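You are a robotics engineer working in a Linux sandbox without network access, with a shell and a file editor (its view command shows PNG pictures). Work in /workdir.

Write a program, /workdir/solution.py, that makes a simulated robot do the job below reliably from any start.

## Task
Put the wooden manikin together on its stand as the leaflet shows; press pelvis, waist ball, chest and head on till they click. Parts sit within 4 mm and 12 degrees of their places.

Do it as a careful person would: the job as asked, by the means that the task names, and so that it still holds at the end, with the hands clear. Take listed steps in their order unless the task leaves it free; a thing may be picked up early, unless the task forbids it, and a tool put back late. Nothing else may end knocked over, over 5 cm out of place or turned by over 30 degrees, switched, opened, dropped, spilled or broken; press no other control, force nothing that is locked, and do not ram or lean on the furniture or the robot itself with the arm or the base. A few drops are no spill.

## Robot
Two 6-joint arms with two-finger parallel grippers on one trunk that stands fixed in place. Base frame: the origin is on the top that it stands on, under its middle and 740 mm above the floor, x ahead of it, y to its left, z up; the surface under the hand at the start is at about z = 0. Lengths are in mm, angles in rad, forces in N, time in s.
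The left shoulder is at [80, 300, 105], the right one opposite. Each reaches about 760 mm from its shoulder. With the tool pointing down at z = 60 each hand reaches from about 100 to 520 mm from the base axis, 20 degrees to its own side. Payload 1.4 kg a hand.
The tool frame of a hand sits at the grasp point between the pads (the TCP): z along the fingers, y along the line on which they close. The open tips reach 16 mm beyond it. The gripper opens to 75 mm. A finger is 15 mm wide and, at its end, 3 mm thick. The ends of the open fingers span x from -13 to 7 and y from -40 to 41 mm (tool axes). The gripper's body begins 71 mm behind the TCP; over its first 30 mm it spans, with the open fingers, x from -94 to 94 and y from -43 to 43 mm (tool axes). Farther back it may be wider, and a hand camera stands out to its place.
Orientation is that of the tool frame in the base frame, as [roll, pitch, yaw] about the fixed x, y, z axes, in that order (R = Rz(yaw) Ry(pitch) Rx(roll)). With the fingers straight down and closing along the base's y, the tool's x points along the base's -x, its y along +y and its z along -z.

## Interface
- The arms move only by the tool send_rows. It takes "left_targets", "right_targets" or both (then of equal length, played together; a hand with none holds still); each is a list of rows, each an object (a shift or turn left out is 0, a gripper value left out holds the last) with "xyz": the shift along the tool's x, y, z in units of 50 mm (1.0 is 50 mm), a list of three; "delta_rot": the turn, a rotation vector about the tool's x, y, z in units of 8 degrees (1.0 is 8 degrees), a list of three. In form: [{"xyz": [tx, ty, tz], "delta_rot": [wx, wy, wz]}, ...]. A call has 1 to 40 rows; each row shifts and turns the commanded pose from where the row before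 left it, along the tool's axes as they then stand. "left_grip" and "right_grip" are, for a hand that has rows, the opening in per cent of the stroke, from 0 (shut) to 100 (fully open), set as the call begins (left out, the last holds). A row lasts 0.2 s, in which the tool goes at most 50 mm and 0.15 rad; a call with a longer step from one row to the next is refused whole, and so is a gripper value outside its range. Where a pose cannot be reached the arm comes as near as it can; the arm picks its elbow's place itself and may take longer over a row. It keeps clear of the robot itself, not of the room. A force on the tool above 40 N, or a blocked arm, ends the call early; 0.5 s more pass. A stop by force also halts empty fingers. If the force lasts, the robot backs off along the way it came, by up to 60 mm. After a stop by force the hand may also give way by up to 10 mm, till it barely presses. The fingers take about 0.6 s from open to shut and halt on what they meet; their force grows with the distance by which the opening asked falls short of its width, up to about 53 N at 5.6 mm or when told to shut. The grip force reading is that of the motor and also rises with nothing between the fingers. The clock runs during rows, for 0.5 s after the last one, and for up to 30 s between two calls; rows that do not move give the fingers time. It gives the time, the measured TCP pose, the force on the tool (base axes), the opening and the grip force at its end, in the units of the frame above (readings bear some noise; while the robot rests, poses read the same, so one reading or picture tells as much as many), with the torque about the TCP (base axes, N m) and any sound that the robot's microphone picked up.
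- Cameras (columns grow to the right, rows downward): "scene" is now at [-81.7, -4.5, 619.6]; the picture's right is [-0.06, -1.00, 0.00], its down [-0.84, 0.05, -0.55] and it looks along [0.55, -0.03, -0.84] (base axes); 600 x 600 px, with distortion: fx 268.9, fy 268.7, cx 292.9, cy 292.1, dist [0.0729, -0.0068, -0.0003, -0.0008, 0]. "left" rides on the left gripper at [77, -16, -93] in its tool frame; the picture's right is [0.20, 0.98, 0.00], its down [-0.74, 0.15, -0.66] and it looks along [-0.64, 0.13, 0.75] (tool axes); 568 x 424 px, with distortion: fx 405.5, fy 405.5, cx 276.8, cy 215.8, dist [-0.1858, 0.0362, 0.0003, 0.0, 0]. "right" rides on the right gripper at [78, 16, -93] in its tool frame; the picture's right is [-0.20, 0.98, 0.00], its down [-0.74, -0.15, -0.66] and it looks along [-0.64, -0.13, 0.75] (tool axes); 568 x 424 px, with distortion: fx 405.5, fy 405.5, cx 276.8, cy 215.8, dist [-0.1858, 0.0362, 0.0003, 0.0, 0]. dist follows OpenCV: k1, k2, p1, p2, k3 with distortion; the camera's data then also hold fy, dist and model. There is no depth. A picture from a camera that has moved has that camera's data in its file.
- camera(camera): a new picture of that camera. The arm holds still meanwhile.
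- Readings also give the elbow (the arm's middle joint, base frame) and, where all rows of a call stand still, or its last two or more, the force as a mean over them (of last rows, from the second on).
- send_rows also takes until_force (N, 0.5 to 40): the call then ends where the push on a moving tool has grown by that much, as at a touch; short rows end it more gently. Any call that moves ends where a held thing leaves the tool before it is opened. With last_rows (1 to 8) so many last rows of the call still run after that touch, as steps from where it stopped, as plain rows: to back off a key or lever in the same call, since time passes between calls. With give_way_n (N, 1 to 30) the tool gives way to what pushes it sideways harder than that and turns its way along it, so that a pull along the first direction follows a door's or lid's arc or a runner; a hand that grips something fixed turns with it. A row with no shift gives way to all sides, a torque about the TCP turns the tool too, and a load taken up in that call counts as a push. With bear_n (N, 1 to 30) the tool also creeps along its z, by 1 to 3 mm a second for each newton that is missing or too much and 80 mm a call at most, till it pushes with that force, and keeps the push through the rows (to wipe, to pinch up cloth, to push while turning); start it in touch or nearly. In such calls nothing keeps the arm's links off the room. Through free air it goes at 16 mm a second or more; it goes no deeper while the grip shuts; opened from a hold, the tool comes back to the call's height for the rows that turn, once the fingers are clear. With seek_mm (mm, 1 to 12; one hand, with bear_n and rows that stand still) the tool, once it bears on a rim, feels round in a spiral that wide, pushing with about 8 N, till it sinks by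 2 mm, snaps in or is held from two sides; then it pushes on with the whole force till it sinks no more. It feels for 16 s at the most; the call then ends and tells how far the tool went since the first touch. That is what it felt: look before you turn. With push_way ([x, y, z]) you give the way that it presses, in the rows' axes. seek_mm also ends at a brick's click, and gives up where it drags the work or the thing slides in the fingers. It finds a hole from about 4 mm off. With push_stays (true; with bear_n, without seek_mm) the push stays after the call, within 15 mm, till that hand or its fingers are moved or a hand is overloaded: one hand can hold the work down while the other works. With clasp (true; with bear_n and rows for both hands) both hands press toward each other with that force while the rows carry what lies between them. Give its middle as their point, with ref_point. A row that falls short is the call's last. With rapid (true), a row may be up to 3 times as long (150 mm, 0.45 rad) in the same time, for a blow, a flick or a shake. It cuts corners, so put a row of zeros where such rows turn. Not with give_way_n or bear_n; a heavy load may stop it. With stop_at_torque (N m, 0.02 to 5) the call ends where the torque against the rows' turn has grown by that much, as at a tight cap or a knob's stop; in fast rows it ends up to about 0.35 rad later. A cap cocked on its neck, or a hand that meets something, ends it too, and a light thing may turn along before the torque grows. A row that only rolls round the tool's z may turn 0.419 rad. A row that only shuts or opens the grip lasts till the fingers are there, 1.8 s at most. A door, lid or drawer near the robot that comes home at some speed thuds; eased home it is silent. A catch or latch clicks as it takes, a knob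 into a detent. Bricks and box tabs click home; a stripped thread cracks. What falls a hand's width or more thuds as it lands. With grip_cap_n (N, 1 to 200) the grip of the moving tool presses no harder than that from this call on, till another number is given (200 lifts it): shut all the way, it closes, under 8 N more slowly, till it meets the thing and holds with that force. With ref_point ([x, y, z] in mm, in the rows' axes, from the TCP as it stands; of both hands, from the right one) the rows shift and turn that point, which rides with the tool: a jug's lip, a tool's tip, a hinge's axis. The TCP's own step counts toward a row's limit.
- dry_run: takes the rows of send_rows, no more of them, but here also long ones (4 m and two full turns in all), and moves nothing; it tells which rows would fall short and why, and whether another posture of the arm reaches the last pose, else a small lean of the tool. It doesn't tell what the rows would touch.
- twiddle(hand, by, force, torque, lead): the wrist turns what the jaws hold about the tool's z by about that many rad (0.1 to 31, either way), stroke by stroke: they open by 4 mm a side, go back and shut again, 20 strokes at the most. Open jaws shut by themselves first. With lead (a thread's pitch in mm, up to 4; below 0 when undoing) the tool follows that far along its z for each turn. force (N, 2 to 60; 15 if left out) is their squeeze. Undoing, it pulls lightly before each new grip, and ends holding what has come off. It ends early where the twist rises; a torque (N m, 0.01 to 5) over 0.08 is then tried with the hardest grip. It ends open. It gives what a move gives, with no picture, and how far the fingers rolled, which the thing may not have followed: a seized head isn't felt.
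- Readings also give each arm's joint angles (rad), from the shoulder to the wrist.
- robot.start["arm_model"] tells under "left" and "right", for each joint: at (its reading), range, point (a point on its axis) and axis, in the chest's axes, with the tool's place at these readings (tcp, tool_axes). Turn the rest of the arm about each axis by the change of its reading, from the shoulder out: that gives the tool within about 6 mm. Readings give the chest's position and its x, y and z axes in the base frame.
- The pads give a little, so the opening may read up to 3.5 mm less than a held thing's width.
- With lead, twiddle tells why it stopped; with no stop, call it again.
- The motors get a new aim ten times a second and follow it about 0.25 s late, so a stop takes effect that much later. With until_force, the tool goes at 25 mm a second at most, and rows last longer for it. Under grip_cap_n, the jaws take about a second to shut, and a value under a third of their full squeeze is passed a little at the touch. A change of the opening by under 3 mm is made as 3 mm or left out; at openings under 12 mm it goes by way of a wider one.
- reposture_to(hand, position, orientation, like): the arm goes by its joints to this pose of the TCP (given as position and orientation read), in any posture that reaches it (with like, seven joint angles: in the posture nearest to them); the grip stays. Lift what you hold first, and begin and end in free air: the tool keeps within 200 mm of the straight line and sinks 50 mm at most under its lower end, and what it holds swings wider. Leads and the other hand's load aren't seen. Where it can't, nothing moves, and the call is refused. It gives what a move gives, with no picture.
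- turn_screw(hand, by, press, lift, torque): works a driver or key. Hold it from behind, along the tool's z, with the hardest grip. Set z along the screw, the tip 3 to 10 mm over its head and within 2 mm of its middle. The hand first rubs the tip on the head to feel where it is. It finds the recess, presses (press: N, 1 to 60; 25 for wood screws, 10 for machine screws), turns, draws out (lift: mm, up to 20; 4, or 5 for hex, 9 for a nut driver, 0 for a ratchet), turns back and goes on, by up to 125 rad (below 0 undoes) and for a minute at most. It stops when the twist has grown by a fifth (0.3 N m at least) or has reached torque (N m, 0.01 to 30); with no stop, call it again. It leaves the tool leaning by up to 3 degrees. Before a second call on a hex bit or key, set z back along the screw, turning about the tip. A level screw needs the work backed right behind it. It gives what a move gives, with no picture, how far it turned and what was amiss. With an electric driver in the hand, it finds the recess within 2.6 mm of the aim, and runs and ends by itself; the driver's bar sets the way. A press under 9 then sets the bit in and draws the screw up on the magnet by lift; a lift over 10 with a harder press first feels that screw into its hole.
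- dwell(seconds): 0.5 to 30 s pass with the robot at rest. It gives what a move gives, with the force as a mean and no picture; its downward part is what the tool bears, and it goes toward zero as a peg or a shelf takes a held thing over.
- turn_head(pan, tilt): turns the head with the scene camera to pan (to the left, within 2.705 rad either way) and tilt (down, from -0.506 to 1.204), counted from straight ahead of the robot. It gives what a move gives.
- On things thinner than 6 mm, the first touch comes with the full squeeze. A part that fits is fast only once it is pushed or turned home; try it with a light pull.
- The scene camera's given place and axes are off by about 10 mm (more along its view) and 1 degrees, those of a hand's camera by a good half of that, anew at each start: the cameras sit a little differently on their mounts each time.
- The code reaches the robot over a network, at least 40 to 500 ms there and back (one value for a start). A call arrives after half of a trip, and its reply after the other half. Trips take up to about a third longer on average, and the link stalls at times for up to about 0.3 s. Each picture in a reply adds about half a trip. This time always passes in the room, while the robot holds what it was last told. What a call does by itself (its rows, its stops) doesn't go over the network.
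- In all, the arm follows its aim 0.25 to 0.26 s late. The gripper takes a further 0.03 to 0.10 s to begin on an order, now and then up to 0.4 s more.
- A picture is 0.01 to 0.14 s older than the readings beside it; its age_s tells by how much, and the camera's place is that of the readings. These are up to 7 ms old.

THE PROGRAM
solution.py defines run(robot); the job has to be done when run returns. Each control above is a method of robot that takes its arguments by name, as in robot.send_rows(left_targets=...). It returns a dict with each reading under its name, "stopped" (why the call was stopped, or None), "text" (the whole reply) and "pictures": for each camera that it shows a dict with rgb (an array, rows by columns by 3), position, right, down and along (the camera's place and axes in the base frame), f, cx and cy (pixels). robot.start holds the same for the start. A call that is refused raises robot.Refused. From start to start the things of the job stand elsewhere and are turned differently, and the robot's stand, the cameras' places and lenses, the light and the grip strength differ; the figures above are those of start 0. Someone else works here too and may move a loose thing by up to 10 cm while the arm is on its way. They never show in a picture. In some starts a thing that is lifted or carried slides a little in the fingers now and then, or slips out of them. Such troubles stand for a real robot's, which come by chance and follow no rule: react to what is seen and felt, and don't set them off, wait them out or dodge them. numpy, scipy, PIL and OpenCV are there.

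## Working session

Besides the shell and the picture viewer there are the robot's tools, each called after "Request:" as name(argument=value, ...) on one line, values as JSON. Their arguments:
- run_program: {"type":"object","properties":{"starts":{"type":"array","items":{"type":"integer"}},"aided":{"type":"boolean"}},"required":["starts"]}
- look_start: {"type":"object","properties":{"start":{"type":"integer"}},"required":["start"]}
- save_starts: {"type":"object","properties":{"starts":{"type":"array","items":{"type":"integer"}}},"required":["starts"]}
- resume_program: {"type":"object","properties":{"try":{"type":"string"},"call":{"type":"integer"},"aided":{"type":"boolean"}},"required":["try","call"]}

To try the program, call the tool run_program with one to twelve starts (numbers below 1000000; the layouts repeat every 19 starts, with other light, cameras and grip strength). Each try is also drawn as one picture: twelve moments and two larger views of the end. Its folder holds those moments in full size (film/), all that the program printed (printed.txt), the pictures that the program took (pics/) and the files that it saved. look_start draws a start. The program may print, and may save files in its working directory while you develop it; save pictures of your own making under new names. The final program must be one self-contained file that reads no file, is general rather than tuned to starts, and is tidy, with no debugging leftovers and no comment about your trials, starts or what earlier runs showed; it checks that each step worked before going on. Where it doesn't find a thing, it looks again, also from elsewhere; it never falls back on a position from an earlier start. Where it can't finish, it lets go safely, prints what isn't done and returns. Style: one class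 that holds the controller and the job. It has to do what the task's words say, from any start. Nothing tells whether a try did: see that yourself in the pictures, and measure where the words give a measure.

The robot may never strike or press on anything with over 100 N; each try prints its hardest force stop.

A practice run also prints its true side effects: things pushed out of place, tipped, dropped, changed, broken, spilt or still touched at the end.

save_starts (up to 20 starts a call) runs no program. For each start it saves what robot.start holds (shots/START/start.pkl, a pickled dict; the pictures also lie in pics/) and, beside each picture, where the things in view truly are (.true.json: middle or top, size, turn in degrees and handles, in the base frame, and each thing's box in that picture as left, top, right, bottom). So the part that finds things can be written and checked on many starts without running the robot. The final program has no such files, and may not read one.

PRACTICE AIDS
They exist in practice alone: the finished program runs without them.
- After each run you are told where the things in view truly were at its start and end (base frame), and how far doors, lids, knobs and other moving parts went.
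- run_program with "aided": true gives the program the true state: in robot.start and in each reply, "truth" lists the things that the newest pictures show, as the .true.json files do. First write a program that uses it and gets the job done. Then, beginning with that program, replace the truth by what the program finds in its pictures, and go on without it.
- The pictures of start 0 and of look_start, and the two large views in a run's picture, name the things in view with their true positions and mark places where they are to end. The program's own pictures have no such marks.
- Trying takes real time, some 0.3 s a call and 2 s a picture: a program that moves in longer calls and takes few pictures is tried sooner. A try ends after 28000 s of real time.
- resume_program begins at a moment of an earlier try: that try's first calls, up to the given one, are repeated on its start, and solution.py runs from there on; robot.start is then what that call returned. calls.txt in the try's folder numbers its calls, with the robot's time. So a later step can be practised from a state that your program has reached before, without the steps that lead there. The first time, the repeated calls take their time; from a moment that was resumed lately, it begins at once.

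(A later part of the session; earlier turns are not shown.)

```bash
cd /workdir; ls runs | tail -15; ls runs/049_start97; grep -nE "PLAN|SETBACK|LEFT|handover|search|push" runs/049_start97/log.txt | head -80
```

```text
045_start21
046_start21
047_start21
048_start51
048_start52
048_start55
048_start57
048_start58
048_start78
049_start60
049_start61
049_start62
049_start63
049_start64
049_start97
calls.txt
ck_0000.pkl
ck_0056.pkl
ck_0066.pkl
ck_0094.pkl
ck_0102.pkl
ck_0123.pkl
ck_0134.pkl
ck_0153.pkl
ck_0164.pkl
ck_0198.pkl
ck_0209.pkl
ck_0228.pkl
ck_0237.pkl
ck_0270.pkl
ck_0279.pkl
ck_0306.pkl
ck_0314.pkl
ck_0337.pkl
ck_0347.pkl
ck_0357.pkl
ck_0368.pkl
ck_0398.pkl
ck_0410.pkl
ck_0431.pkl
ck_0448.pkl
ck_0470.pkl
ck_0481.pkl
ck_0488.pkl
ck_0497.pkl
ck_0510.pkl
ck_0524.pkl
ck_0529.pkl
ck_0534.pkl
ck_0540.pkl
ck_0543.pkl
ck_0548.pkl
ck_0552.pkl
ck_0557.pkl
ck_0560.pkl
ck_0565.pkl
ck_0571.pkl
ck_0580.pkl
ck_0588.pkl
ck_0598.pkl
film
film.png
log.txt
pics
printed.txt
s_0059_re.jpg
s_0063_close.jpg
s_0066_held.jpg
s_0070_held.jpg
s_0075_held.jpg
s_0079_held.jpg
s_0089_held.jpg
s_0094_left.jpg
s_0096_re.jpg
s_0099_close.jpg
s_0102_held.jpg
s_0107_held.jpg
s_0112_held.jpg
s_0118_held.jpg
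s_0123_left.jpg
s_0127_re.jpg
s_0131_close.jpg
s_0134_held.jpg
s_0139_held.jpg
s_0142_held.jpg
s_0148_held.jpg
s_0153_left.jpg
s_0157_re.jpg
s_0161_close.jpg
s_0164_held.jpg
s_0169_held.jpg
s_0174_held.jpg
s_0182_held.jpg
s_0187_held.jpg
s_0193_held.jpg
s_0198_left.jpg
s_0202_re.jpg
s_0206_close.jpg
s_0209_held.jpg
s_0214_held.jpg
s_0217_held.jpg
s_0223_held.jpg
s_0228_left.jpg
s_0231_re.jpg
s_0234_close.jpg
s_0237_held.jpg
s_0242_held.jpg
s_0247_held.jpg
s_0256_held.jpg
s_0260_held.jpg
s_0265_held.jpg
s_0270_left.jpg
s_0273_re.jpg
s_0276_close.jpg
s_0279_held.jpg
s_0284_held.jpg
s_0289_held.jpg
s_0295_held.jpg
s_0306_left.jpg
s_0308_re.jpg
s_0311_close.jpg
s_0314_held.jpg
s_0318_held.jpg
s_0321_held.jpg
s_0326_held.jpg
s_0337_left.jpg
s_0340_re.jpg
s_0344_close.jpg
s_0347_held.jpg
s_0349_held.jpg
s_0357_re.jpg
s_0360_re.jpg
s_0365_close.jpg
s_0368_held.jpg
s_0372_held.jpg
s_0377_held.jpg
s_0381_held.jpg
s_0388_held.jpg
s_0398_left.jpg
s_0402_re.jpg
s_0406_close.jpg
s_0410_held.jpg
s_0414_held.jpg
s_0418_held.jpg
s_0426_held.jpg
s_0431_left.jpg
s_0434_re.jpg
s_0438_close.jpg
s_0448_held.jpg
s_0453_held.jpg
s_0458_held.jpg
s_0465_held.jpg
s_0470_left.jpg
s_0510_re.jpg
s_0531_re.jpg
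s_0536_re.jpg
s_0545_re.jpg
s_0554_re.jpg
s_0562_re.jpg
s_0567_re.jpg
s_0573_re.jpg
s_0576_close.jpg
s_0580_held.jpg
s_0582_held.jpg
s_0588_re.jpg
s_0591_re.jpg
s_0595_close.jpg
s_0598_held.jpg
s_0603_held.jpg
s_0606_held.jpg
s_0611_held.jpg
s_0622_left.jpg
solution.py
v_0059_re.pkl
v_0063_close.pkl
v_0066_held.pkl
v_0070_held.pkl
v_0075_held.pkl
v_0079_held.pkl
v_0089_held.pkl
v_0094_left.pkl
v_0096_re.pkl
v_0099_close.pkl
v_0102_held.pkl
v_0107_held.pkl
v_0112_held.pkl
v_0118_held.pkl
v_0123_left.pkl
v_0127_re.pkl
v_0131_close.pkl
v_0134_held.pkl
v_0139_held.pkl
v_0142_held.pkl
v_0148_held.pkl
v_0153_left.pkl
v_0157_re.pkl
v_0161_close.pkl
v_0164_held.pkl
v_0169_held.pkl
v_0174_held.pkl
v_0182_held.pkl
v_0187_held.pkl
v_0193_held.pkl
v_0198_left.pkl
v_0202_re.pkl
v_0206_close.pkl
v_0209_held.pkl
v_0214_held.pkl
v_0217_held.pkl
v_0223_held.pkl
v_0228_left.pkl
v_0231_re.pkl
v_0234_close.pkl
v_0237_held.pkl
v_0242_held.pkl
v_0247_held.pkl
v_0256_held.pkl
v_0260_held.pkl
v_0265_held.pkl
v_0270_left.pkl
v_0273_re.pkl
v_0276_close.pkl
v_0279_held.pkl
v_0284_held.pkl
v_0289_held.pkl
v_0295_held.pkl
v_0306_left.pkl
v_0308_re.pkl
v_0311_close.pkl
v_0314_held.pkl
v_0318_held.pkl
v_0321_held.pkl
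v_0326_held.pkl
v_0337_left.pkl
v_0340_re.pkl
v_0344_close.pkl
v_0347_held.pkl
v_0349_held.pkl
v_0357_re.pkl
v_0360_re.pkl
v_0365_close.pkl
v_0368_held.pkl
v_0372_held.pkl
v_0377_held.pkl
v_0381_held.pkl
v_0388_held.pkl
v_0398_left.pkl
v_0402_re.pkl
v_0406_close.pkl
v_0410_held.pkl
v_0414_held.pkl
v_0418_held.pkl
v_0426_held.pkl
v_0431_left.pkl
v_0434_re.pkl
v_0438_close.pkl
v_0448_held.pkl
v_0453_held.pkl
v_0458_held.pkl
v_0465_held.pkl
v_0470_left.pkl
v_0510_re.pkl
v_0531_re.pkl
v_0536_re.pkl
v_0545_re.pkl
v_0554_re.pkl
v_0562_re.pkl
v_0567_re.pkl
v_0573_re.pkl
v_0576_close.pkl
v_0580_held.pkl
v_0582_held.pkl
v_0588_re.pkl
v_0591_re.pkl
v_0595_close.pkl
v_0598_held.pkl
v_0603_held.pkl
v_0606_held.pkl
v_0611_held.pkl
v_0622_left.pkl
v_search488.pkl
v_search497.pkl
v_search510.pkl
v_search524.pkl
v_survey.pkl
49:[56 290s] PLAN foot left fit 15 1.66 [400.98  67.87   9.45] 4.4 [ 0.    8.9  35.47] [-0.   -0.81 -0.59]
100:[94 382s] LEFT left foot [-0.15  0.07  0.03 -0.4   0.19 -0.13] 0.69 119 False
103:[94 390s] PLAN foot left fit 15 5.82 [243.83 317.54   9.41] 4.4 [ 0.42 -0.72 36.96] [-0.05  0.09 -0.99]
139:[123 458s] LEFT right foot [-0.02 -0.06  0.31 -0.18  0.54  0.38] 0.61 131 False
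142:[123 479s] PLAN shin right fit 15 0.44 [163.25  56.37   8.9 ] 20.8 [-0.25 -0.77 35.59] [ 0.25  0.77 -0.59]
179:[153 552s] LEFT right shin [ 0.21  0.08 -0.31  0.17 -0.13  0.  ] 0.69 167 False
182:[153 563s] PLAN shin left fit 15 0.69 [178.8  -73.92   8.82] 20.8 [ 0.08  0.74 35.67] [-0.08 -0.74 -0.67]
246:[198 670s] LEFT left shin [-0.33  0.12 -0.05 -0.21  0.09  0.  ] 0.61 180 False
249:[198 686s] PLAN thigh right fit 15 0.5 [190.19 170.11   8.64] 26.2 [-0.08 -0.8  39.59] [ 0.08  0.8  -0.59]
285:[228 753s] LEFT right thigh [ 0.17  0.1  -0.37 -0.15 -0.42  0.  ] 0.68 224 False
288:[228 758s] PLAN thigh left fit 15 0.79 [82.89 50.36 -0.09] 26.2 [ 0.08  0.8  39.59] [-0.08 -0.8  -0.59]
341:[270 854s] LEFT left thigh [ 0.13 -0.16  0.08 -0.09 -0.07 -0.  ] 0.69 180 False
344:[270 857s] PLAN pelvis right fit 15 1.99 [ 271.62 -104.17    9.32] 38.6 [-0.   -4.   19.93] [ 0.    0.5  -0.87]
396:[306 926s] LEFT pelvis [ 0.    0.2  -0.11  0.2   0.04  0.09] 0.57 177 True
399:[306 933s] PLAN waist ball right fit 15 1.75 [ 130.4  -146.07   -0.95] 30.0 [-5.35  0.   20.45] [ 0.67  0.   -0.74]
442:[337 1002s] LEFT waist ball [-0.04  0.32 -0.6   0.19  0.02  0.  ] 0.66 108 True
445:[337 1014s] PLAN chest right put down 15 4.94 [ 260.76 -223.99   24.55] 51.9 [ -3.72 -16.35  26.  ] [0.74 0.67 0.  ]
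470:[357 1081s] PLAN chest right fit 15 0.59 [ 288.88 -156.16   30.95] 38.8 [-0.   -0.95 39.31] [ 0.    0.95 -0.31]
526:[398 1180s] LEFT chest [ 0.16  0.38  0.11  0.65  0.39 -2.26] 0.61 223 True
529:[398 1202s] PLAN arm right fit 9 2.67 [ 358.6  -212.3   144.46] 18.6 [ 0.98 26.63  4.49] [-0.12 -0.73 -0.67]
575:[431 1298s] LEFT right arm [-0.34  0.14  0.91  1.52 -0.76  1.44] 0.46 163 False
578:[431 1305s] PLAN arm left fit 9 3.34 [361.43 246.84 144.29] 18.6 [-1.11 26.03  5.05] [ 0.14 -0.65 -0.74]
631:[470 1417s] LEFT left arm [ 0.2  -0.71  0.79 -0.49 -0.4   2.27] 0.35 132 False
634:[470 1435s] push options 5 7.45
635:[470 1435s] PLAN push right [  0. 100.   0.] [ 128.05 -298.99    7.96] [-0.53 -0.11 -0.84]
654:[488 1491s] search [ 119.43 -197.69    0.  ] 1
656:[488 1491s] SETBACK the head is not to be seen
664:[497 1514s] search [200. 250.   0.] 3
674:[510 1556s] search [200. -50.   0.] 6
687:[524 1606s] search [ 200. -350.    0.] 5
691:[524 1614s] PLAN head right fit 8 6.8 [ 128.57 -241.5     7.56] 31.6 [-9.56 -4.26 35.9 ] [ 0.87  0.39 -0.31]
695:[529 1633s] SETBACK the right arm stopped: out of reach
697:[529 1638s] PLAN head right fit 8 8.47 [ 128.57 -241.5     7.56] 31.6 [-9.83 -4.38 34.79] [ 0.89  0.4  -0.21]
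701:[534 1645s] SETBACK the right arm stopped: out of reach
703:[534 1653s] PLAN head right fit 8 6.45 [ 129.79 -242.15    8.02] 31.6 [-9.99 -4.45 31.35] [0.91 0.4  0.1 ]
708:[540 1661s] SETBACK the right arm stopped: out of reach
710:[540 1667s] PLAN head right put down 8 8.5 [ 129.16 -242.03    8.48] 31.6 [-7.47 -3.32 39.86] [ 0.68  0.3  -0.67]
712:[543 1677s] SETBACK the right arm stopped: out of reach
714:[543 1685s] PLAN head right fit 8 9.0 [ 129.16 -242.03    8.48] 31.6 [-10.05  -4.47  32.5 ] [0.91 0.41 0.  ]
718:[548 1696s] SETBACK the right arm stopped: out of reach
720:[548 1702s] PLAN head right fit 8 8.61 [ 129.54 -242.22    9.23] 31.6 [-9.18 -4.09 36.97] [ 0.83  0.37 -0.41]
723:[552 1713s] SETBACK the right arm stopped: out of reach
725:[552 1721s] PLAN head right put down 8 9.31 [ 129.54 -242.22    9.23] 31.6 [-10.05  -4.47  32.5 ] [ 0.91  0.41 -0.  ]
730:[557 1734s] SETBACK the right arm stopped: out of reach
732:[557 1740s] PLAN head right put down 8 10.42 [ 128.64 -241.35    9.09] 31.6 [-9.56 -4.26 35.9 ] [ 0.87  0.39 -0.31]
734:[560 1746s] SETBACK the right arm stopped: out of reach
736:[560 1754s] PLAN head right fit 8 11.69 [ 128.64 -241.35    9.09] 31.6 [-10.05  -4.47  32.5 ] [0.91 0.41 0.  ]
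740:[565 1769s] SETBACK the right arm stopped: out of reach
742:[565 1778s] PLAN head right fit 8 9.91 [ 129.84 -242.19    9.53] 31.6 [-9.56 -4.26 29.1 ] [0.87 0.39 0.31]
747:[571 1788s] SETBACK the right arm stopped: out of reach
749:[571 1796s] PLAN head right put down 8 10.46 [ 129.42 -242.07    9.29] 31.6 [-9.83 -4.38 30.21] [0.89 0.4  0.21]
772:[588 1843s] PLAN head right fit 15 2.17 [ 331.46 -133.58   30.25] 31.6 [-8.13 -5.91 36.97] [ 0.74  0.54 -0.41]
818:[622 1934s] LEFT head [ 0.11 -0.21 -0.14  0.4  -0.34  0.  ] 0.61 134 True
```

```bash
cd /workdir/dev; wc -l src/*.py; cat lg.sh; cat build.py; cat src/00_head.py
```

```text
    96 src/00_head.py
   140 src/10_arm.py
   145 src/20_solids.py
   238 src/25_kinds.py
   112 src/30_pictures.py
   184 src/40_edges.py
   311 src/50_core.py
   371 src/60_seeing.py
   296 src/70_planning.py
   285 src/80_handling.py
   122 src/90_job.py
  2300 total
#!/bin/bash
# lg.sh run[_start] first last [pattern to drop]
f=$(ls -d /workdir/runs/${1/_/_start} /workdir/runs/${1}_* 2>/dev/null | head -1)/log.txt
awk -v a=${2:-0} -v b=${3:-99999} '{ if (match($0,/^\[[0-9]+ /)) n=substr($0,2,RLENGTH-2)+0; if (n>=a && n<=b) print }' $f | grep -Ev "${4:- mv |CHECKP|watch|placing c|guesses}" | sed 's/np.float64//g; s/array//g; s/\[ */[/g' | tr -s ' ' | cut -c1-${W:-150}
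"""python3 build.py [exp]  -> /workdir/solution.py (dev build with logging) and dev/sol.py ; python3 build.py final"""
import sys,glob,re
src=''.join(open(f).read() for f in sorted(glob.glob('/workdir/dev/src/*.py')))
arg=sys.argv[1] if len(sys.argv)>1 else ''
if arg=='final':
    out=''.join(l for l in src.splitlines(True) if not l.rstrip().endswith('#D'))
    open('/workdir/solution.py','w').write(out)
else:
    src+='\n\n'+open('/workdir/dev/devhooks.py').read()
    open('/workdir/dev/sol.py','w').write(src)
    if arg: open('/workdir/solution.py','w').write(src+'\n\n'+(open(f'/workdir/dev/exp/{arg}.py').read()))
"""Puts the wooden drawing manikin together on its stand.

Lengths are in mm, angles in rad. A pose is a 4 x 4 matrix. A part's own frame has its origin in the
middle of its underside and its z along its length.
"""
from contextlib import suppress
from itertools import combinations, product
from types import SimpleNamespace as Record

import cv2
import numpy as np
from scipy import ndimage, sparse
from scipy.sparse.csgraph import connected_components
from scipy.spatial import ConvexHull, cKDTree
from scipy.spatial.distance import cdist
from scipy.spatial.transform import Rotation
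from scipy.special import softmax

HANDS = ("left", "right")
SIDE = {"left": 1.0, "right": -1.0}
OTHER = {"left": "right", "right": "left"}
UP = np.array([0.0, 0.0, 1.0])


# ---------------------------------------------------------------- poses

def turn(vector):
    """The rotation matrix of a rotation vector, or of each of several."""
    return Rotation.from_rotvec(np.asarray(vector, float)).as_matrix()


def turn_vector(matrix):
    return Rotation.from_matrix(matrix).as_rotvec()


def about(axis, angle):
    """The rotation matrix about axis 0, 1 or 2, for an angle or an array of angles."""
    angle = np.asarray(angle, float)
    i, j = (axis + 1) % 3, (axis + 2) % 3
    matrix = np.zeros(angle.shape + (3, 3))
    matrix[..., axis, axis] = 1
    matrix[..., i, i] = matrix[..., j, j] = np.cos(angle)
    matrix[..., j, i] = np.sin(angle)
    matrix[..., i, j] = -np.sin(angle)
    return matrix


def make_pose(rotation=np.eye(3), position=(0, 0, 0)):
    rotation, position = np.asarray(rotation, float), np.asarray(position, float)
    pose = np.zeros(np.broadcast_shapes(rotation.shape[:-2], position.shape[:-1]) + (4, 4))
    pose[..., :3, :3], pose[..., :3, 3], pose[..., 3, 3] = rotation, position, 1
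    return pose


def shift(vector):
    return make_pose(position=vector)


def inverse(pose):
    back = np.swapaxes(pose[..., :3, :3], -1, -2)
    return make_pose(back, -(back @ pose[..., :3, 3:])[..., 0])


def carry(pose, points):
    """Points given in a pose's frame, in the frame that the pose is given in."""
    origin = pose[:3, 3] if pose.ndim == 2 else pose[..., None, :3, 3]
    return np.asarray(points, float) @ np.swapaxes(pose[..., :3, :3], -1, -2) + origin


def nudge(pose, step):
    """The pose shifted by step[:3] and turned about its own origin by step[3:], both in the base axes."""
    return make_pose(turn(step[3:]) @ pose[:3, :3], pose[:3, 3] + step[:3])


def deviation(pose, reference):
    """The nudge that takes the reference to the pose."""
    return np.r_[pose[:3, 3] - reference[:3, 3], turn_vector(pose[:3, :3] @ reference[:3, :3].T)]


def unit(vector):
    vector = np.asarray(vector, float)
    return vector / np.maximum(np.linalg.norm(vector, axis=-1, keepdims=True), 1e-12)


def cross_matrix(vector):
    return np.cross(np.eye(3), np.asarray(vector, float)[..., None, :])


def angle_between(a, b):
    return np.arccos(np.clip(np.sum(unit(a) * unit(b), -1), -1, 1))


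def heading_of(pose):
    return np.arctan2(pose[1, 0], pose[0, 0])
```

```bash
cd /workdir/dev; cat src/10_arm.py src/20_solids.py src/50_core.py
```

```text
# ---------------------------------------------------------------- the arm

SHOULDER, UPPER_ARM, FOREARM, FOREARM_BEND, WRIST = 20.0, 264.0, 252.25, 0.2401, 74.0
TCP_OFFSET = np.array([44.0, 0.0, 166.2])
JOINT_LOW = np.array([-2.583, -1.536, 0.45, -1.536, 0.035, -2.059])
JOINT_HIGH = np.array([3.019, 2.059, 3.054, 1.536, 3.107, 2.059])
JOINT_LEVERS = np.array([450.0, 450.0, 400.0, 270.0, 220.0, 140.0])
JOINT_SAG = np.radians([0, 0.04, 0.08, 0.24, 0.7, 0])             # per N m of load
JOINT_STIFFNESS = np.array([80, 80, 80, 10, 10, 10]) * 1e3       # N mm per rad
JOINT_PLAY = np.radians([0.115, 0.01, 0, 0, 0.055, 0.02])
LINK_MASSES = ((1, 1.47, (0, 0, 132)), (2, 0.98, (-30, 0, 122)), (3, 0.47, (0, 0, 37)),
               (4, 0.4, (0, 0, 10)), (5, 0.7, (-34, 0, -96)))

# An arm's errors: its camera's shift and turn on the mount, the joints' zeros, its foot's shift and lean.
ERROR_SPREAD = np.r_[4, 4, 8, [0.012] * 3, [0.03] * 6, [7] * 3, 0.005, 0.015]
ERROR_COUNT = len(ERROR_SPREAD)


def arm_foot(hand):
    return np.array([60.0, 300.0 * SIDE[hand], 105.0])


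def link_poses(hand, joints):
    """The poses of the six links; the last is the tool's."""
    q, side = np.moveaxis(np.asarray(joints, float), -1, 0), SIDE[hand]
    steps = ((about(2, -side * q[0]), arm_foot(hand)),
             (about(1, q[1]), (SHOULDER, 0, 0)),
             (about(1, q[2]), (0, 0, UPPER_ARM)),
             (about(1, q[3]), (-FOREARM * np.sin(FOREARM_BEND), 0, FOREARM * np.cos(FOREARM_BEND))),
             (about(0, -side * (q[4] - np.pi / 2)), (0, 0, WRIST)),
             (about(2, -side * q[5]), (0, 0, 0)))
    poses = [np.eye(4)]
    for rotation, position in steps:
        poses.append(poses[-1] @ make_pose(rotation, position))
    return poses[1:-1] + [poses[-1] @ shift(TCP_OFFSET)]


def joint_axes(hand, links):
    """Each joint's direction and a point on it."""
    side = SIDE[hand]
    ways = [links[i][..., :3, axis] * sign
            for i, (axis, sign) in enumerate(((2, -side), (1, 1), (1, 1), (1, 1), (0, -side), (2, -side)))]
    return np.stack(ways, -2), np.stack([links[i][..., :3, 3] for i in (0, 1, 2, 3, 4, 4)], -2)


def solve_joints(hand, pose):
    """The joint angles that give a tool pose; nan where it is too far."""
    rotation, side = pose[..., :3, :3], SIDE[hand]
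    wrist = pose[..., :3, 3] - rotation @ TCP_OFFSET - arm_foot(hand)
    heading = np.arctan2(wrist[..., 1], wrist[..., 0])
    local = about(2, -heading) @ rotation
    pitch = (np.arctan2(local[..., 0, 2], local[..., 2, 2]) + 0.8) % (2 * np.pi) - 0.8
    swing = np.arcsin(np.clip(-local[..., 1, 2], -1, 1))
    out = np.hypot(wrist[..., 0], wrist[..., 1]) - SHOULDER - WRIST * np.sin(pitch)
    up = wrist[..., 2] - WRIST * np.cos(pitch)
    cosine = (out ** 2 + up ** 2 - UPPER_ARM ** 2 - FOREARM ** 2) / (2 * UPPER_ARM * FOREARM)
    bend = np.arccos(np.where(np.abs(cosine) <= 1, cosine, np.nan))
    lean = np.arctan2(out, up) - np.arctan2(FOREARM * np.sin(bend), UPPER_ARM + FOREARM * np.cos(bend))
    rest = about(0, -swing) @ about(1, -pitch) @ local
    roll = np.arctan2(rest[..., 1, 0], rest[..., 0, 0])
    elbow = bend + FOREARM_BEND
    return np.stack([-side * heading, lean, elbow, pitch - lean - elbow, np.pi / 2 - side * swing, -side * roll], -1)


def joint_room(joints):
    """How far the joint nearest to its end is from it; negative where the pose is out of reach."""
    return np.nan_to_num(np.minimum(joints - JOINT_LOW, JOINT_HIGH - joints).min(-1), nan=-1.0)


def sag(hand, joints):
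    """How far the joints give under the arm's own weight."""
    links = link_poses(hand, joints)
    ways, points = joint_axes(hand, links)
    torque = 0.0
    for link, mass, middle in LINK_MASSES:
        lever = (links[link] @ np.r_[middle, 1])[..., None, :3] - points
        torque = torque + (np.cross(lever, UP * -9.81e-3 * mass) * ways).sum(-1) * (np.arange(6) <= link)
    return JOINT_SAG * torque


def foot_error(hand, errors):
    return make_pose(turn(np.r_[errors[15:], 0]), arm_foot(hand) + errors[12:15]) @ shift(-arm_foot(hand))


def true_links(hand, joints, play, errors):
    """Where the links truly are at these joint readings."""
    angles = joints + errors[6:12] + sag(hand, joints) - JOINT_PLAY * play
    foot = foot_error(hand, errors)
    return [foot @ link for link in link_poses(hand, angles)]


def true_camera(hand, joints, play, errors, mount):
    """Where the hand's camera truly is, and how that changes with each of the arm's errors."""
    links = true_links(hand, joints, play, errors)
    pose = links[-1] @ mount @ make_pose(turn(errors[3:6]), errors[:3])
    ways, points = joint_axes(hand, links)
    change = np.zeros((6, ERROR_COUNT))
    change[:3, :3] = change[3:, 3:6] = pose[:3, :3]
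    change[:, 6:12] = np.r_[np.cross(ways, pose[:3, 3] - points).T, ways.T]
    change[:3, 12:15] = np.eye(3)
    change[:, 15:] = np.r_[-cross_matrix(pose[:3, 3] - arm_foot(hand)), np.eye(3)][:, :2]
    return pose, change


def joint_span(a, b):
    """About how far the hand goes between two sets of joint angles."""
    return np.linalg.norm((a - b) * JOINT_LEVERS, axis=-1)


def connect(start, goal, is_free, chance):
    """Joint angles from start to goal with free straight lines between them, by a random tree from each; or None."""
    if is_free(start, goal):
        return [start, goal]
    trees = [[[start]], [[goal]]]
    for attempt in range(300):
        mine, theirs = trees[attempt % 2], trees[1 - attempt % 2]
        sample = mine[0][0] + (goal - start) * chance.uniform(-0.3, 0.3) * (attempt > 5)
        sample[1] -= chance.uniform(0.1, 0.6)
        sample = np.clip(sample + chance.normal(0, min(0.01 * attempt, 0.5), 6), JOINT_LOW + 0.12, JOINT_HIGH - 0.12)
        branch = min(mine, key=lambda way: joint_span(way[-1], sample))
        if is_free(branch[-1], sample):
            mine.append(branch + [sample])
            for other in sorted(theirs, key=lambda way: joint_span(way[-1], sample))[:2]:
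                if is_free(sample, other[-1]):
                    return tighten((mine[-1] + other[::-1])[::-1 if attempt % 2 else 1], is_free, chance)
    return None


def tighten(path, is_free, chance):
    """The path with its corners drawn in as far as it stays free."""
    for _ in range(30):
        if len(path) > 2:
            k = chance.integers(1, len(path) - 1)
            before, corner, after = path[k - 1:k + 2]
            drawn = corner + ((before + after) / 2 - corner) * chance.uniform(0, 1) * (chance.random(6) < 0.6)
            if len(path) > 3 and is_free(before, after):
                del path[k]
            elif is_free(before, drawn) and is_free(drawn, after):
                path[k] = drawn
    return path


# ---------------------------------------------------------------- solids

def solid(points, stuff=None):
    """The convex hull of some points. Its outline is looked for in pictures only if it has a stuff."""
    points = np.asarray(points, float)
    hull = ConvexHull(points)
    points = points[hull.vertices]
    middle = (points.min(0) + points.max(0)) / 2
    return Record(points=points, planes=np.unique(hull.equations.round(5), axis=0), stuff=stuff,
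                  middle=middle, radius=np.linalg.norm(points - middle, axis=1).max())


def block(xs, ys, zs, stuff=None):
    return solid(list(product(xs, ys, zs)), stuff)


def bevelled(xs, ys, zs, stuff, bevel=0.7):
    ends = np.array([xs, ys, zs])
    return solid([corner for face in np.eye(3) for corner in product(*ends + np.outer(1 - face, (bevel, -bevel)))], stuff)


def loft(rows, stuff=None, at=(0, 0, 0), power=2.0, corners=32):
    """A solid round about z, from rows of (z, radius) or (z, half depth, half width); a higher power is squarer."""
    angles = np.arange(corners) * 2 * np.pi / corners
    ring = np.c_[np.cos(angles), np.sin(angles)]
    ring *= (1 + (np.pi / corners) ** 2 / 3) / np.linalg.norm(ring, power, axis=1, keepdims=True)
    return solid(np.concatenate([np.c_[ring * row[1:], np.full(corners, row[0])] for row in rows]) + at, stuff)


def ball(middle, radius, low, high, stuff, at=(0, 0, 0)):
    """A ball on the z axis, cut flat at two heights."""
    angles = np.linspace(*np.arcsin(np.clip((np.array([low, high]) - middle) / radius, -0.99, 0.99)), 9)
    return loft(np.c_[middle + radius * np.sin(angles), radius * np.cos(angles)], stuff, at, corners=24)


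def skin(pieces, spacing):
    """Points about that far apart all over some solids."""
    found = []
    for piece in pieces:
        corners = piece.points[ConvexHull(piece.points).simplices]
        steps = int(np.linalg.norm(corners - np.roll(corners, 1, 1), axis=2).max() / spacing * 2) + 1
        shares = np.array([(i, j, steps - i - j) for i in range(steps + 1) for j in range(steps + 1 - i)]) / steps
        found.append((shares @ corners).reshape(-1, 3))
    found = np.concatenate(found)
    return found[np.unique(np.round(found / spacing), axis=0, return_index=True)[1]]


def as_balls(points, radius):
    return np.c_[points, np.full(len(points), radius)]


def bundle(pieces, margins):
    """Solids, each grown by a margin, in the form that distance_to takes."""
    planes = [piece.planes - [0, 0, 0, margin] for piece, margin in zip(pieces, margins)]
    return np.concatenate(planes).astype(np.float32), np.cumsum([0] + [len(p) for p in planes[:-1]])


def distance_to(bundled, points):
    planes, starts = bundled
    return np.maximum.reduceat(planes[:, :3] @ points.astype(np.float32).T + planes[:, 3:], starts).min(0)


# ---------------------------------------------------------------- the hand

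def finger_piece(rows):
    """A piece of the finger on the tool's +y side, from rows of (z, lowest x, highest x, thickness)."""
    return solid([(x, y, z) for z, low, high, thick in rows for x in (low, high) for y in (0, thick)])


FINGER = [finger_piece([(16, -6, 6, 3), (-12, -32, 7, 7)]),
          finger_piece([(-12, -32, 7, 7), (-32, -50, 8, 15), (-65, -50, 9, 27)]),
          finger_piece([(-32, -50, -49, 15), (-52, -95, -49, 22), (-65, -95, -49, 27)])]
PALM = [block((-96, 9), (-43, 43), (-63, -88)),
        loft([(-88, 31), (-190, 31)], at=(-44, 0, 0), corners=8),
        block((-96, -60), (-25, 25), (-88, -114)),
        solid([(x, y + dy, z + dz) for x, y, z in ((-14, 8, -122), (85, 16, -110))
               for dy in (-6, 6) for dz in (-7, 7)]),
        block((70, 103), (2, 32), (-92, -124))]
FINGER_BUNDLE = bundle(FINGER, (0, 1, 3))
PALM_BUNDLE = bundle(PALM, [5] * len(PALM))
FINGER_CORNERS = np.concatenate([piece.points for piece in FINGER])
PALM_CORNERS = np.concatenate([piece.points for piece in PALM])
HAND_MIDDLE, HAND_HALF = np.array([[3.0], [0.0], [-90.0]]), np.array([[105.0], [68.0], [107.0]])
OPEN_GAP, LEAST_GAP, EMPTY_GAP, AMPLE_ROOM = 75.0, 13.0, 1.5, 12.0
FINGER_SKIN, PALM_SKIN = np.r_[skin(FINGER[:1], 4), skin(FINGER[1:], 10)], skin(PALM, 16)
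ARM_BALLS = ([(1, (0, 0, z), 55) for z in (60, 110, 160, 210, 264)] + [(2, (-60, 0, z), 48) for z in (40, 90, 140, 190, 245)]
             + [(3, (0, 0, 40), 46), (3, (0, 0, 74), 46), (3, (-42, 0, 74), 44)])


def hand_distance(hand, points, gap):
    """How far points given in the tool frame are from the hand."""
    x, y, z = points.T
    return np.minimum(distance_to(FINGER_BUNDLE, np.c_[x, np.abs(y) - gap / 2, z]),
                      distance_to(PALM_BUNDLE, np.c_[x, -SIDE[hand] * y, z]))


def hand_room(hand, tool, gap, balls):
    """How far the hand is from some rows of (x, y, z, radius), as long as that is not ample."""
    local = tool[:3, :3].T @ (balls[:, :3] - tool[:3, 3]).T
    near = (np.abs(local - HAND_MIDDLE) - HAND_HALF).max(0) < balls[:, 3] + AMPLE_ROOM
    return (hand_distance(hand, local[:, near].T, gap) - balls[near, 3]).min(initial=AMPLE_ROOM)


def hand_corners(hand, tools, gaps):
    """The corners of the fingers and those of the rest of the hand, for each tool pose."""
    finger = FINGER_CORNERS + np.multiply.outer(gaps, [(0, 0.5, 0)])
    return (carry(tools, np.concatenate([finger, finger * (1, -1, 1)], -2)),
            carry(tools, PALM_CORNERS * (1, -SIDE[hand], 1)))


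def hand_skin(hand, gap):
    """Points all over a hand, in its tool frame."""
    finger = FINGER_SKIN + (0, gap / 2, 0)
    return np.r_[finger, finger * (1, -1, 1), PALM_SKIN * (1, -SIDE[hand], 1)]


def opening(width, manner):
    """How wide the fingers open round a part. Round a peg they stay over the face that it stands on."""
    return np.minimum(width + np.where(width < THIN, 7, manner.spare), OPEN_GAP)


def hands_room(giver, taking, given_width, taken_width):
    """How near two hands get as one takes a part from the other. The taker's pose is in the giver's tool frame."""
    taker = OTHER[giver]
    coming = carry(taking @ shift(np.outer([0, -14, -30], UP)), hand_skin(taker, opening(taken_width, MEETING)))
    room = hand_distance(giver, coming.reshape(-1, 3), given_width).min()
    if room < 0:
        return room
    return min(room, hand_distance(giver, carry(taking, hand_skin(taker, taken_width)), given_width + 9).min() + 1)


def own_room(hand, links, gaps):
    """For each of some postures, how far the hand is from a safe zone round its own arm's foot and upper arm."""
    steps = np.outer([0, 30, 60, 90], UP)
    points = carry(inverse(links[-1]), np.concatenate([carry(links[0], -steps), carry(links[1], steps)], 1))
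    distances = hand_distance(hand, points.reshape(-1, 3), np.repeat(gaps, 8)).reshape(-1, 8)
    return np.minimum((distances - np.repeat([57, 40], 4)).min(1), (inverse(links[0]) @ links[4])[:, 0, 3] - 50)


def arm_balls(links):
    """The middles of balls that cover the arm's links, and their radii."""
    middles = np.stack([(links[link] @ np.r_[place, 1])[..., :3] for link, place, _ in ARM_BALLS], -2)
    return middles, np.array([radius for _, _, radius in ARM_BALLS], float)


# ---------------------------------------------------------------- the controller and the job

ROW_SHIFT, ROW_TURN, MOST_ROWS = 50.0, np.radians(8), 40
PARK = np.radians([-25, -35, 115, 45, 90, 0])
SURVEY = {"left": np.radians([[13, -34, 106, 80, 106, -76], [52, 18, 74, 75, 131, -106], [64, 21, 63, 80, 120, -55],
                              [42, 33, 40, 70, 108, 10], [45, 6, 77, 68, 49, 56], [38, 4, 87, 78, 36, 65],
                              [36, -6, 88, 63, 48, 86], [51, 7, 86, 46, 31, 75], [25, -30, 109, 80, 76, 103],
                              [11, -9, 85, 80, 31, 80], [-12, -4, 88, 78, 34, 89], [23, -1, 123, -29, 41, 82]]),
          "right": np.radians([[4, -22, 116, 77, 32, 63], [-3, -31, 107, 65, 30, 92], [-4, -31, 107, 75, 62, 75],
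                               [43, -18, 91, 78, 88, 104], [44, 5, 89, 62, 50, 87], [19, 16, 77, 61, 39, 101],
                               [37, -7, 124, -19, 115, 82], [53, 5, 77, 80, 110, -58], [34, 23, 52, 76, 95, -46],
                               [-4, -18, 105, 65, 102, -105], [11, -27, 107, 80, 103, -106],
                               [5, -40, 119, 80, 117, -100], [42, -2, 118, -6, 142, -78]])}
< truncated lines 301-322 >
...are. Slack is how much of the room round the hand is given up.
    The hand comes straight on from the standoff; with the part it rises and draws back.
    """
    return Record(spare=spare, slack=slack, standoff=standoff, rise=rise, back=back)


PICKING, SQUEEZING = make_manner(15), make_manner(8, slack=4.5, rise=9, back=40)
UNHOOKING, PRISING = make_manner(9, rise=20), make_manner(8, slack=4.5, rise=20)
PUSHING = make_manner(0, slack=4.5, rise=0)
MEETING, LEAVING, FITTING = make_manner(11, standoff=60, rise=0), make_manner(10), make_manner(7, rise=22)


class ManikinBuilder:
    def __init__(self, robot):
        self.robot = robot
        self.reading = robot.start
        self.chance = np.random.default_rng(0)
        self.arms = {hand: Record(errors=np.zeros(ERROR_COUNT), play=np.zeros(6), trim=np.zeros(3), aim=self.read_pose(hand),
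                                  mount=None, held=None, grasp=None, pinched=None, width=0.0, purpose=None, barred=[], tried=[])
                     for hand in HANDS}
        self.things, self.seats, self.furniture = [], make_seats(), TRUNK
        self.figure = None                  # the stand with the parts that are on it
        self.clues, self.searched = [], []  # places at which to look for missing things, and those looked at
        self.clicked = False

    # ------------------------------------------------------------ readings

    def read_pose(self, hand):
        rotation = Rotation.from_euler("xyz", self.reading[hand + "_orientation"]).as_matrix()
        return make_pose(rotation, self.reading[hand + "_position"])

    def joints(self, hand):
        return solve_joints(hand, self.read_pose(hand))

    def gap(self, hand):
        return float(self.reading[hand + "_finger_gap"])

    def has_lost_hold(self, hand):
        arm = self.arms[hand]
        return arm.held is not None and self.gap(hand) < max(arm.width - 5, EMPTY_GAP)

    def links(self, hand, joints, play=0.0):
        return true_links(hand, joints, play, self.arms[hand].errors)

    def tool(self, hand):
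        """Where the tool truly is."""
        return self.links(hand, self.joints(hand), self.arms[hand].play)[-1]

    def joints_for(self, hand, pose):
        """The joint readings at which the tool truly has a pose, or each of several."""
        errors = self.arms[hand].errors
        angles = solve_joints(hand, inverse(foot_error(hand, errors)) @ pose)
        return angles - errors[6:12] - sag(hand, angles)

    # ------------------------------------------------------------ moving

    def send(self, hand, aims, rest=0, **options):
        """Takes the commanded pose through some poses. A move that is cut short is a setback."""
        arm = self.arms[hand]
        aims = list(aims)
        aims += [aims[-1] if aims else arm.aim] * rest
        for first in range(0, len(aims), MOST_ROWS):
            batch = aims[first:first + MOST_ROWS]
            steps = [inverse(a) @ b for a, b in zip([arm.aim] + batch, batch)]
            rows = [{"xyz": (step[:3, 3] / ROW_SHIFT).tolist(),
                     "delta_rot": (turn_vector(step[:3, :3]) / ROW_TURN).tolist()} for step in steps]
            before = self.joints(hand)
            self.reading = self.robot.send_rows(**{hand + "_targets": rows}, **options)
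            arm.play = np.clip(arm.play + np.nan_to_num(self.joints(hand) - before) / 0.003, -1, 1)
            arm.aim = batch[-1]
            self.clicked |= any(sound in str(self.reading.get("heard")) for sound in ("snap", "click"))
            self.log_move(hand, len(rows), options)  #D
            if self.reading["stopped"] or "out of reach" in self.reading["text"]:
                reason = self.reading["stopped"] or "out of reach"
                self.reset_aim(hand)
                raise Setback(f"the {hand} arm stopped: {reason}")
            if self.has_lost_hold(hand):
                raise Setback(f"the {arm.held.kind.name} has left the tool")

    def reset_aim(self, hand):
        """Makes the pose at which a stopped arm has come to rest its commanded one."""
        arm, reading = self.arms[hand], self.robot.dwell(seconds=1.5)
        self.reading = reading
        arm.aim, arm.trim = self.read_pose(hand), np.zeros(3)
        with suppress(self.robot.Refused):
            self.reading = self.robot.reposture_to(hand=hand, position=reading[hand + "_position"],
                                                   orientation=reading[hand + "_orientation"],
                                                   like=reading[hand + "_joint angles"])

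    def grip(self, hand, gap, **options):
        """Opens the fingers to a gap, or shuts them."""
        gap = min(gap, OPEN_GAP)
        if not gap or abs(gap - self.gap(hand)) > 2.5:
            self.send(hand, [], 1, **{hand + "_grip": float(100 * gap / OPEN_GAP)}, **options)
            if gap and abs(gap - self.gap(hand)) > 2.5:
                self.send(hand, [], 2)

    def set_gap(self, hand, gap):
        """Brings empty fingers to a gap. If they might meet something on the way, the hand first goes aside."""
        before = self.gap(hand)
        if abs(gap - before) < 2.5:
            return
        balls = np.r_[self.obstacles(), self.arm_cover(OTHER[hand])]
        if min(hand_room(hand, self.tool(hand), each, balls) for each in np.linspace(before, gap, 5)[1:]) < 6:
            self.travel(hand, PARK)
        self.grip(hand, gap)
        if self.gap(hand) > gap + 4:
            self.grip(hand, before)
            raise Setback(f"something is between the {hand} fingers")

    def glide(self, hand, pose, step=10.0, rest=0):
        """Takes the tool straight to a pose."""
        arm = self.arms[hand]
        joints = self.joints_for(hand, pose)
        if joint_room(joints) < 0:
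            raise Setback(f"the {hand} arm does not reach")
        way = deviation(shift(arm.trim) @ link_poses(hand, joints)[-1], arm.aim)
        count = int(max(np.linalg.norm(way[:3]), 170 * np.linalg.norm(way[3:])) / step) + 1
        self.send(hand, [nudge(arm.aim, way * share) for share in np.arange(1, count + 1) / count], rest)

    def settle(self, hand, pose, within, step=10.0):
        """Glides to a pose and trims the command till the soft joints have truly got there."""
        for _ in range(3):
            self.glide(hand, pose, step, rest=1)
            miss = deviation(pose, self.tool(hand))[:3]
            if np.linalg.norm(miss * (1, 1, 0.45)) < within:
                break
            self.arms[hand].trim = self.arms[hand].trim + np.clip(0.7 * miss, -3, 3)

    def ease(self, hand, way, stir=0.0):
        """Shifts the command slowly. With a radius to stir by it circles on the way, so that what touches slides."""
        count = max(int(np.linalg.norm(way) / 1.2) + 1, int(4 * stir))
        shares = np.arange(1, count + 1) / count
        circles = about(2, np.arange(count) * 1.3 + self.chance.uniform(0, 7))[..., 0]
        ways = np.outer(shares, way) + circles * stir * np.sqrt(np.sin(np.pi * shares).clip(0))[:, None]
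        self.send(hand, shift(ways) @ self.arms[hand].aim, 1)

    def follow(self, hand, path, step=28.0, rest=0):
        """Goes along straight lines between joint readings."""
        arm = self.arms[hand]
        arm.trim = np.zeros(3)
        last, aims = solve_joints(hand, arm.aim), []
        for joints in path:
            fine = link_poses(hand, np.linspace(last, joints, 21))[-1]
            rates = [(np.linalg.norm(way[:3]) / step, np.linalg.norm(way[3:]) / (step * 0.0045))
                     for way in map(deviation, fine[1:], fine[:-1])]
            aims += list(link_poses(hand, np.linspace(last, joints, int(20 * np.max(rates)) + 2)[1:])[-1])
            last = joints
        try:
            self.send(hand, aims, rest)
        except Setback as setback:
            onward = solve_joints(hand, np.array(aims))
            nearest = joint_span(onward, self.joints(hand)).argmin()
            if "left the tool" not in str(setback):
                arm.barred.append(onward[min(nearest + 2, len(aims) - 1)])
            raise
        if len(aims) > 3:
            lately = self.joints(hand) - solve_joints(hand, aims[-3])
            arm.play = np.where(np.abs(lately) > 0.012, np.sign(lately), arm.play)

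    def standing_off(self, hand, tool, manner):
        """The pose from which the tool comes straight on to another: as far back as is wanted and within reach."""
        poses = tool @ shift(np.outer(np.linspace(0.3, 1, 8) * -manner.standoff, UP))
        return poses[np.nonzero(joint_room(self.joints_for(hand, poses)) > 0.02)[0].max(initial=0)]

    def travel(self, hand, joints, rest=0):
        """Goes to some joint readings round all that is in the way, the other arm going aside if need be."""
        path = self.find_path(hand, self.joints(hand), joints)
        aside = None if path else self.find_path(OTHER[hand], self.joints(OTHER[hand]), PARK)
        if aside:
            self.follow(OTHER[hand], aside)
            path = self.find_path(hand, self.joints(hand), joints)
        if not path:
            raise Setback(f"the {hand} arm finds no clear way")
        self.follow(hand, path, rest=rest)

    # ------------------------------------------------------------ keeping clear

    def obstacles(self, *without):
        """The furniture and the things that no hand holds, as rows of (x, y, z, radius). Missing ones count where they were."""
        placed = [(thing.kind, thing.haunt if thing.pose is None else thing.pose) for thing in self.things
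                  if thing not in without and not self.holder(thing)]
        return np.concatenate([self.furniture] + [as_balls(carry(pose, kind.skin), 0.5) for kind, pose in placed if pose is not None])

    def link_cover(self, hand, joints):
        """An arm without its hand, as rows of (x, y, z, radius)."""
        middles, radii = arm_balls(self.links(hand, joints))
        return np.r_[np.c_[middles, radii + 24], [np.r_[arm_foot(hand) - UP * 30, 90]]]

    def arm_cover(self, hand, joints=None, margin=12.0):
        """An arm with its hand and load, as rows of (x, y, z, radius)."""
        joints = self.joints(hand) if joints is None else joints
        tool = self.links(hand, joints)[-1]
        return np.r_[self.link_cover(hand, joints), as_balls(carry(tool, hand_skin(hand, self.gap(hand))), margin),
                     as_balls(carry(tool, self.load(hand)), margin - 9)]

    def holder(self, thing):
        return next((hand for hand, arm in self.arms.items() if arm.held is thing), None)

    def load(self, hand):
        """Points on what a hand holds, in the tool's frame."""
        arm = self.arms[hand]
        return np.zeros((0, 3)) if arm.held is None else carry(arm.grasp, arm.held.kind.rough_skin)

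    def floor(self, points, grow=4.0):
        """The height of what things rest on under each point, with the board taken as somewhat larger."""
        if self.figure is None:
            return np.full(points.shape[:-1], UNSEEN_HEIGHT)
        off_board = np.abs((points[..., :2] - self.board[:2, 3]) @ self.board[:2, :2]) - BOARD_HALF
        return np.where(np.maximum(off_board[..., 0], off_board[..., 1]) < grow, BOARD_TOP, 0.0)

    def on_table(self, thing):
        return middle_of(thing)[2] < 60 and carry(thing.pose, thing.kind.points)[:, 2].min() < BOARD_TOP + 10

    def headroom(self, hand, tools, gaps, load=np.zeros((0, 3))):
        """For each tool pose, how high hand and load are over the table, and over wherever a missing figure may be."""
        fingers, palm = hand_corners(hand, tools, gaps)
        points = np.concatenate([fingers, palm - UP * 7, carry(tools, load)], -2)
        heights = points[..., 2] - self.floor(points)
        if self.figure and self.figure.pose is None:
            near = np.linalg.norm(points[..., :2] - self.figure.haunt[:2, 3], axis=-1) < 150
            heights -= near * self.figure.kind.points[:, 2].max()
        return heights.min(-1)

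    def clearance(self, hand, joints, gaps, balls, load=np.zeros((0, 3))):
        """For each row of joint readings, how far arm, hand and load are from some balls.

        A load may slide, so its distance counts for less.
        """
        links, gaps = self.links(hand, joints), np.broadcast_to(gaps, len(joints))
        room = np.array([hand_room(hand, tool, gap, balls) for tool, gap in zip(links[-1], gaps)])
        middles, radii = arm_balls(links)
        room = np.min([room, own_room(hand, links, gaps), (middles[..., 2] - radii).min(1) - 2], 0)
        for barred in self.arms[hand].barred:
            room = np.minimum(room, joint_span(joints, barred) / 4 - 10)
        coarse = balls[np.unique(np.round(balls[:, :3] / 16) @ (1, 1e3, 1e6), return_index=True)[1]]
        for middle, radius in zip(middles.transpose(1, 0, 2), radii):
            room = np.minimum(room, (cdist(middle, coarse[:, :3]) - coarse[:, 3]).min(1) - radius - 8)
        if len(load):
            distance, nearest = cKDTree(balls[:, :3]).query(carry(links[-1], load))
            room = np.minimum(room, (distance - balls[nearest, 3]).min(1) / 2.5)
        return room

    def find_path(self, hand, start, goal):
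        """A list of joint readings that rises, crosses over the loose things and sinks to the goal, or None."""
        balls = np.r_[self.obstacles(), self.arm_cover(OTHER[hand])]
        gap, load = self.gap(hand), self.load(hand)

        def room(joints):
            return np.minimum(self.clearance(hand, joints, gap, balls, load),
                              self.headroom(hand, self.links(hand, joints)[-1], gap, load) - level)

        def is_free(a, b):
            line = np.linspace(a, b, int(joint_span(a, b) / 9) + 2)
            needed = np.minimum(TRAVEL_MARGIN, (margins + 0.1 * joint_span(line[:, None], ends)).min(1))
            return all((room(line[k::4]) >= needed[k::4]).all() for k in range(min(4, len(line))))

        level, ends = 0.0, np.array([start, goal])
        margins, raised, heights = room(ends) - 1, [], []
        if margins[1] < -1:
            return None
        for end in ends:
            tool = self.links(hand, end)[-1]
            height = self.headroom(hand, tool, gap, load)
            for rise in np.linspace(max(CRUISING_HEIGHT - height, 0) if self.figure else 0, 0, 4):
                joints = self.joints_for(hand, shift(UP * rise) @ tool) if rise else end
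                if not rise or joint_room(joints) > 0.05 and is_free(end, joints):
                    break
            raised.append(joints)
            heights.append(height + rise)
        level, ends = max(min(*heights, CRUISING_HEIGHT) - 30, 0), np.array(raised)
        margins = np.minimum(room(ends) - 1, TRAVEL_MARGIN)
        between = connect(*ends, is_free, self.chance)
        return between and [joints for joints, last in zip([*between, goal], [start, *between])
                            if joints is goal or joint_span(joints, last) > 1]
```

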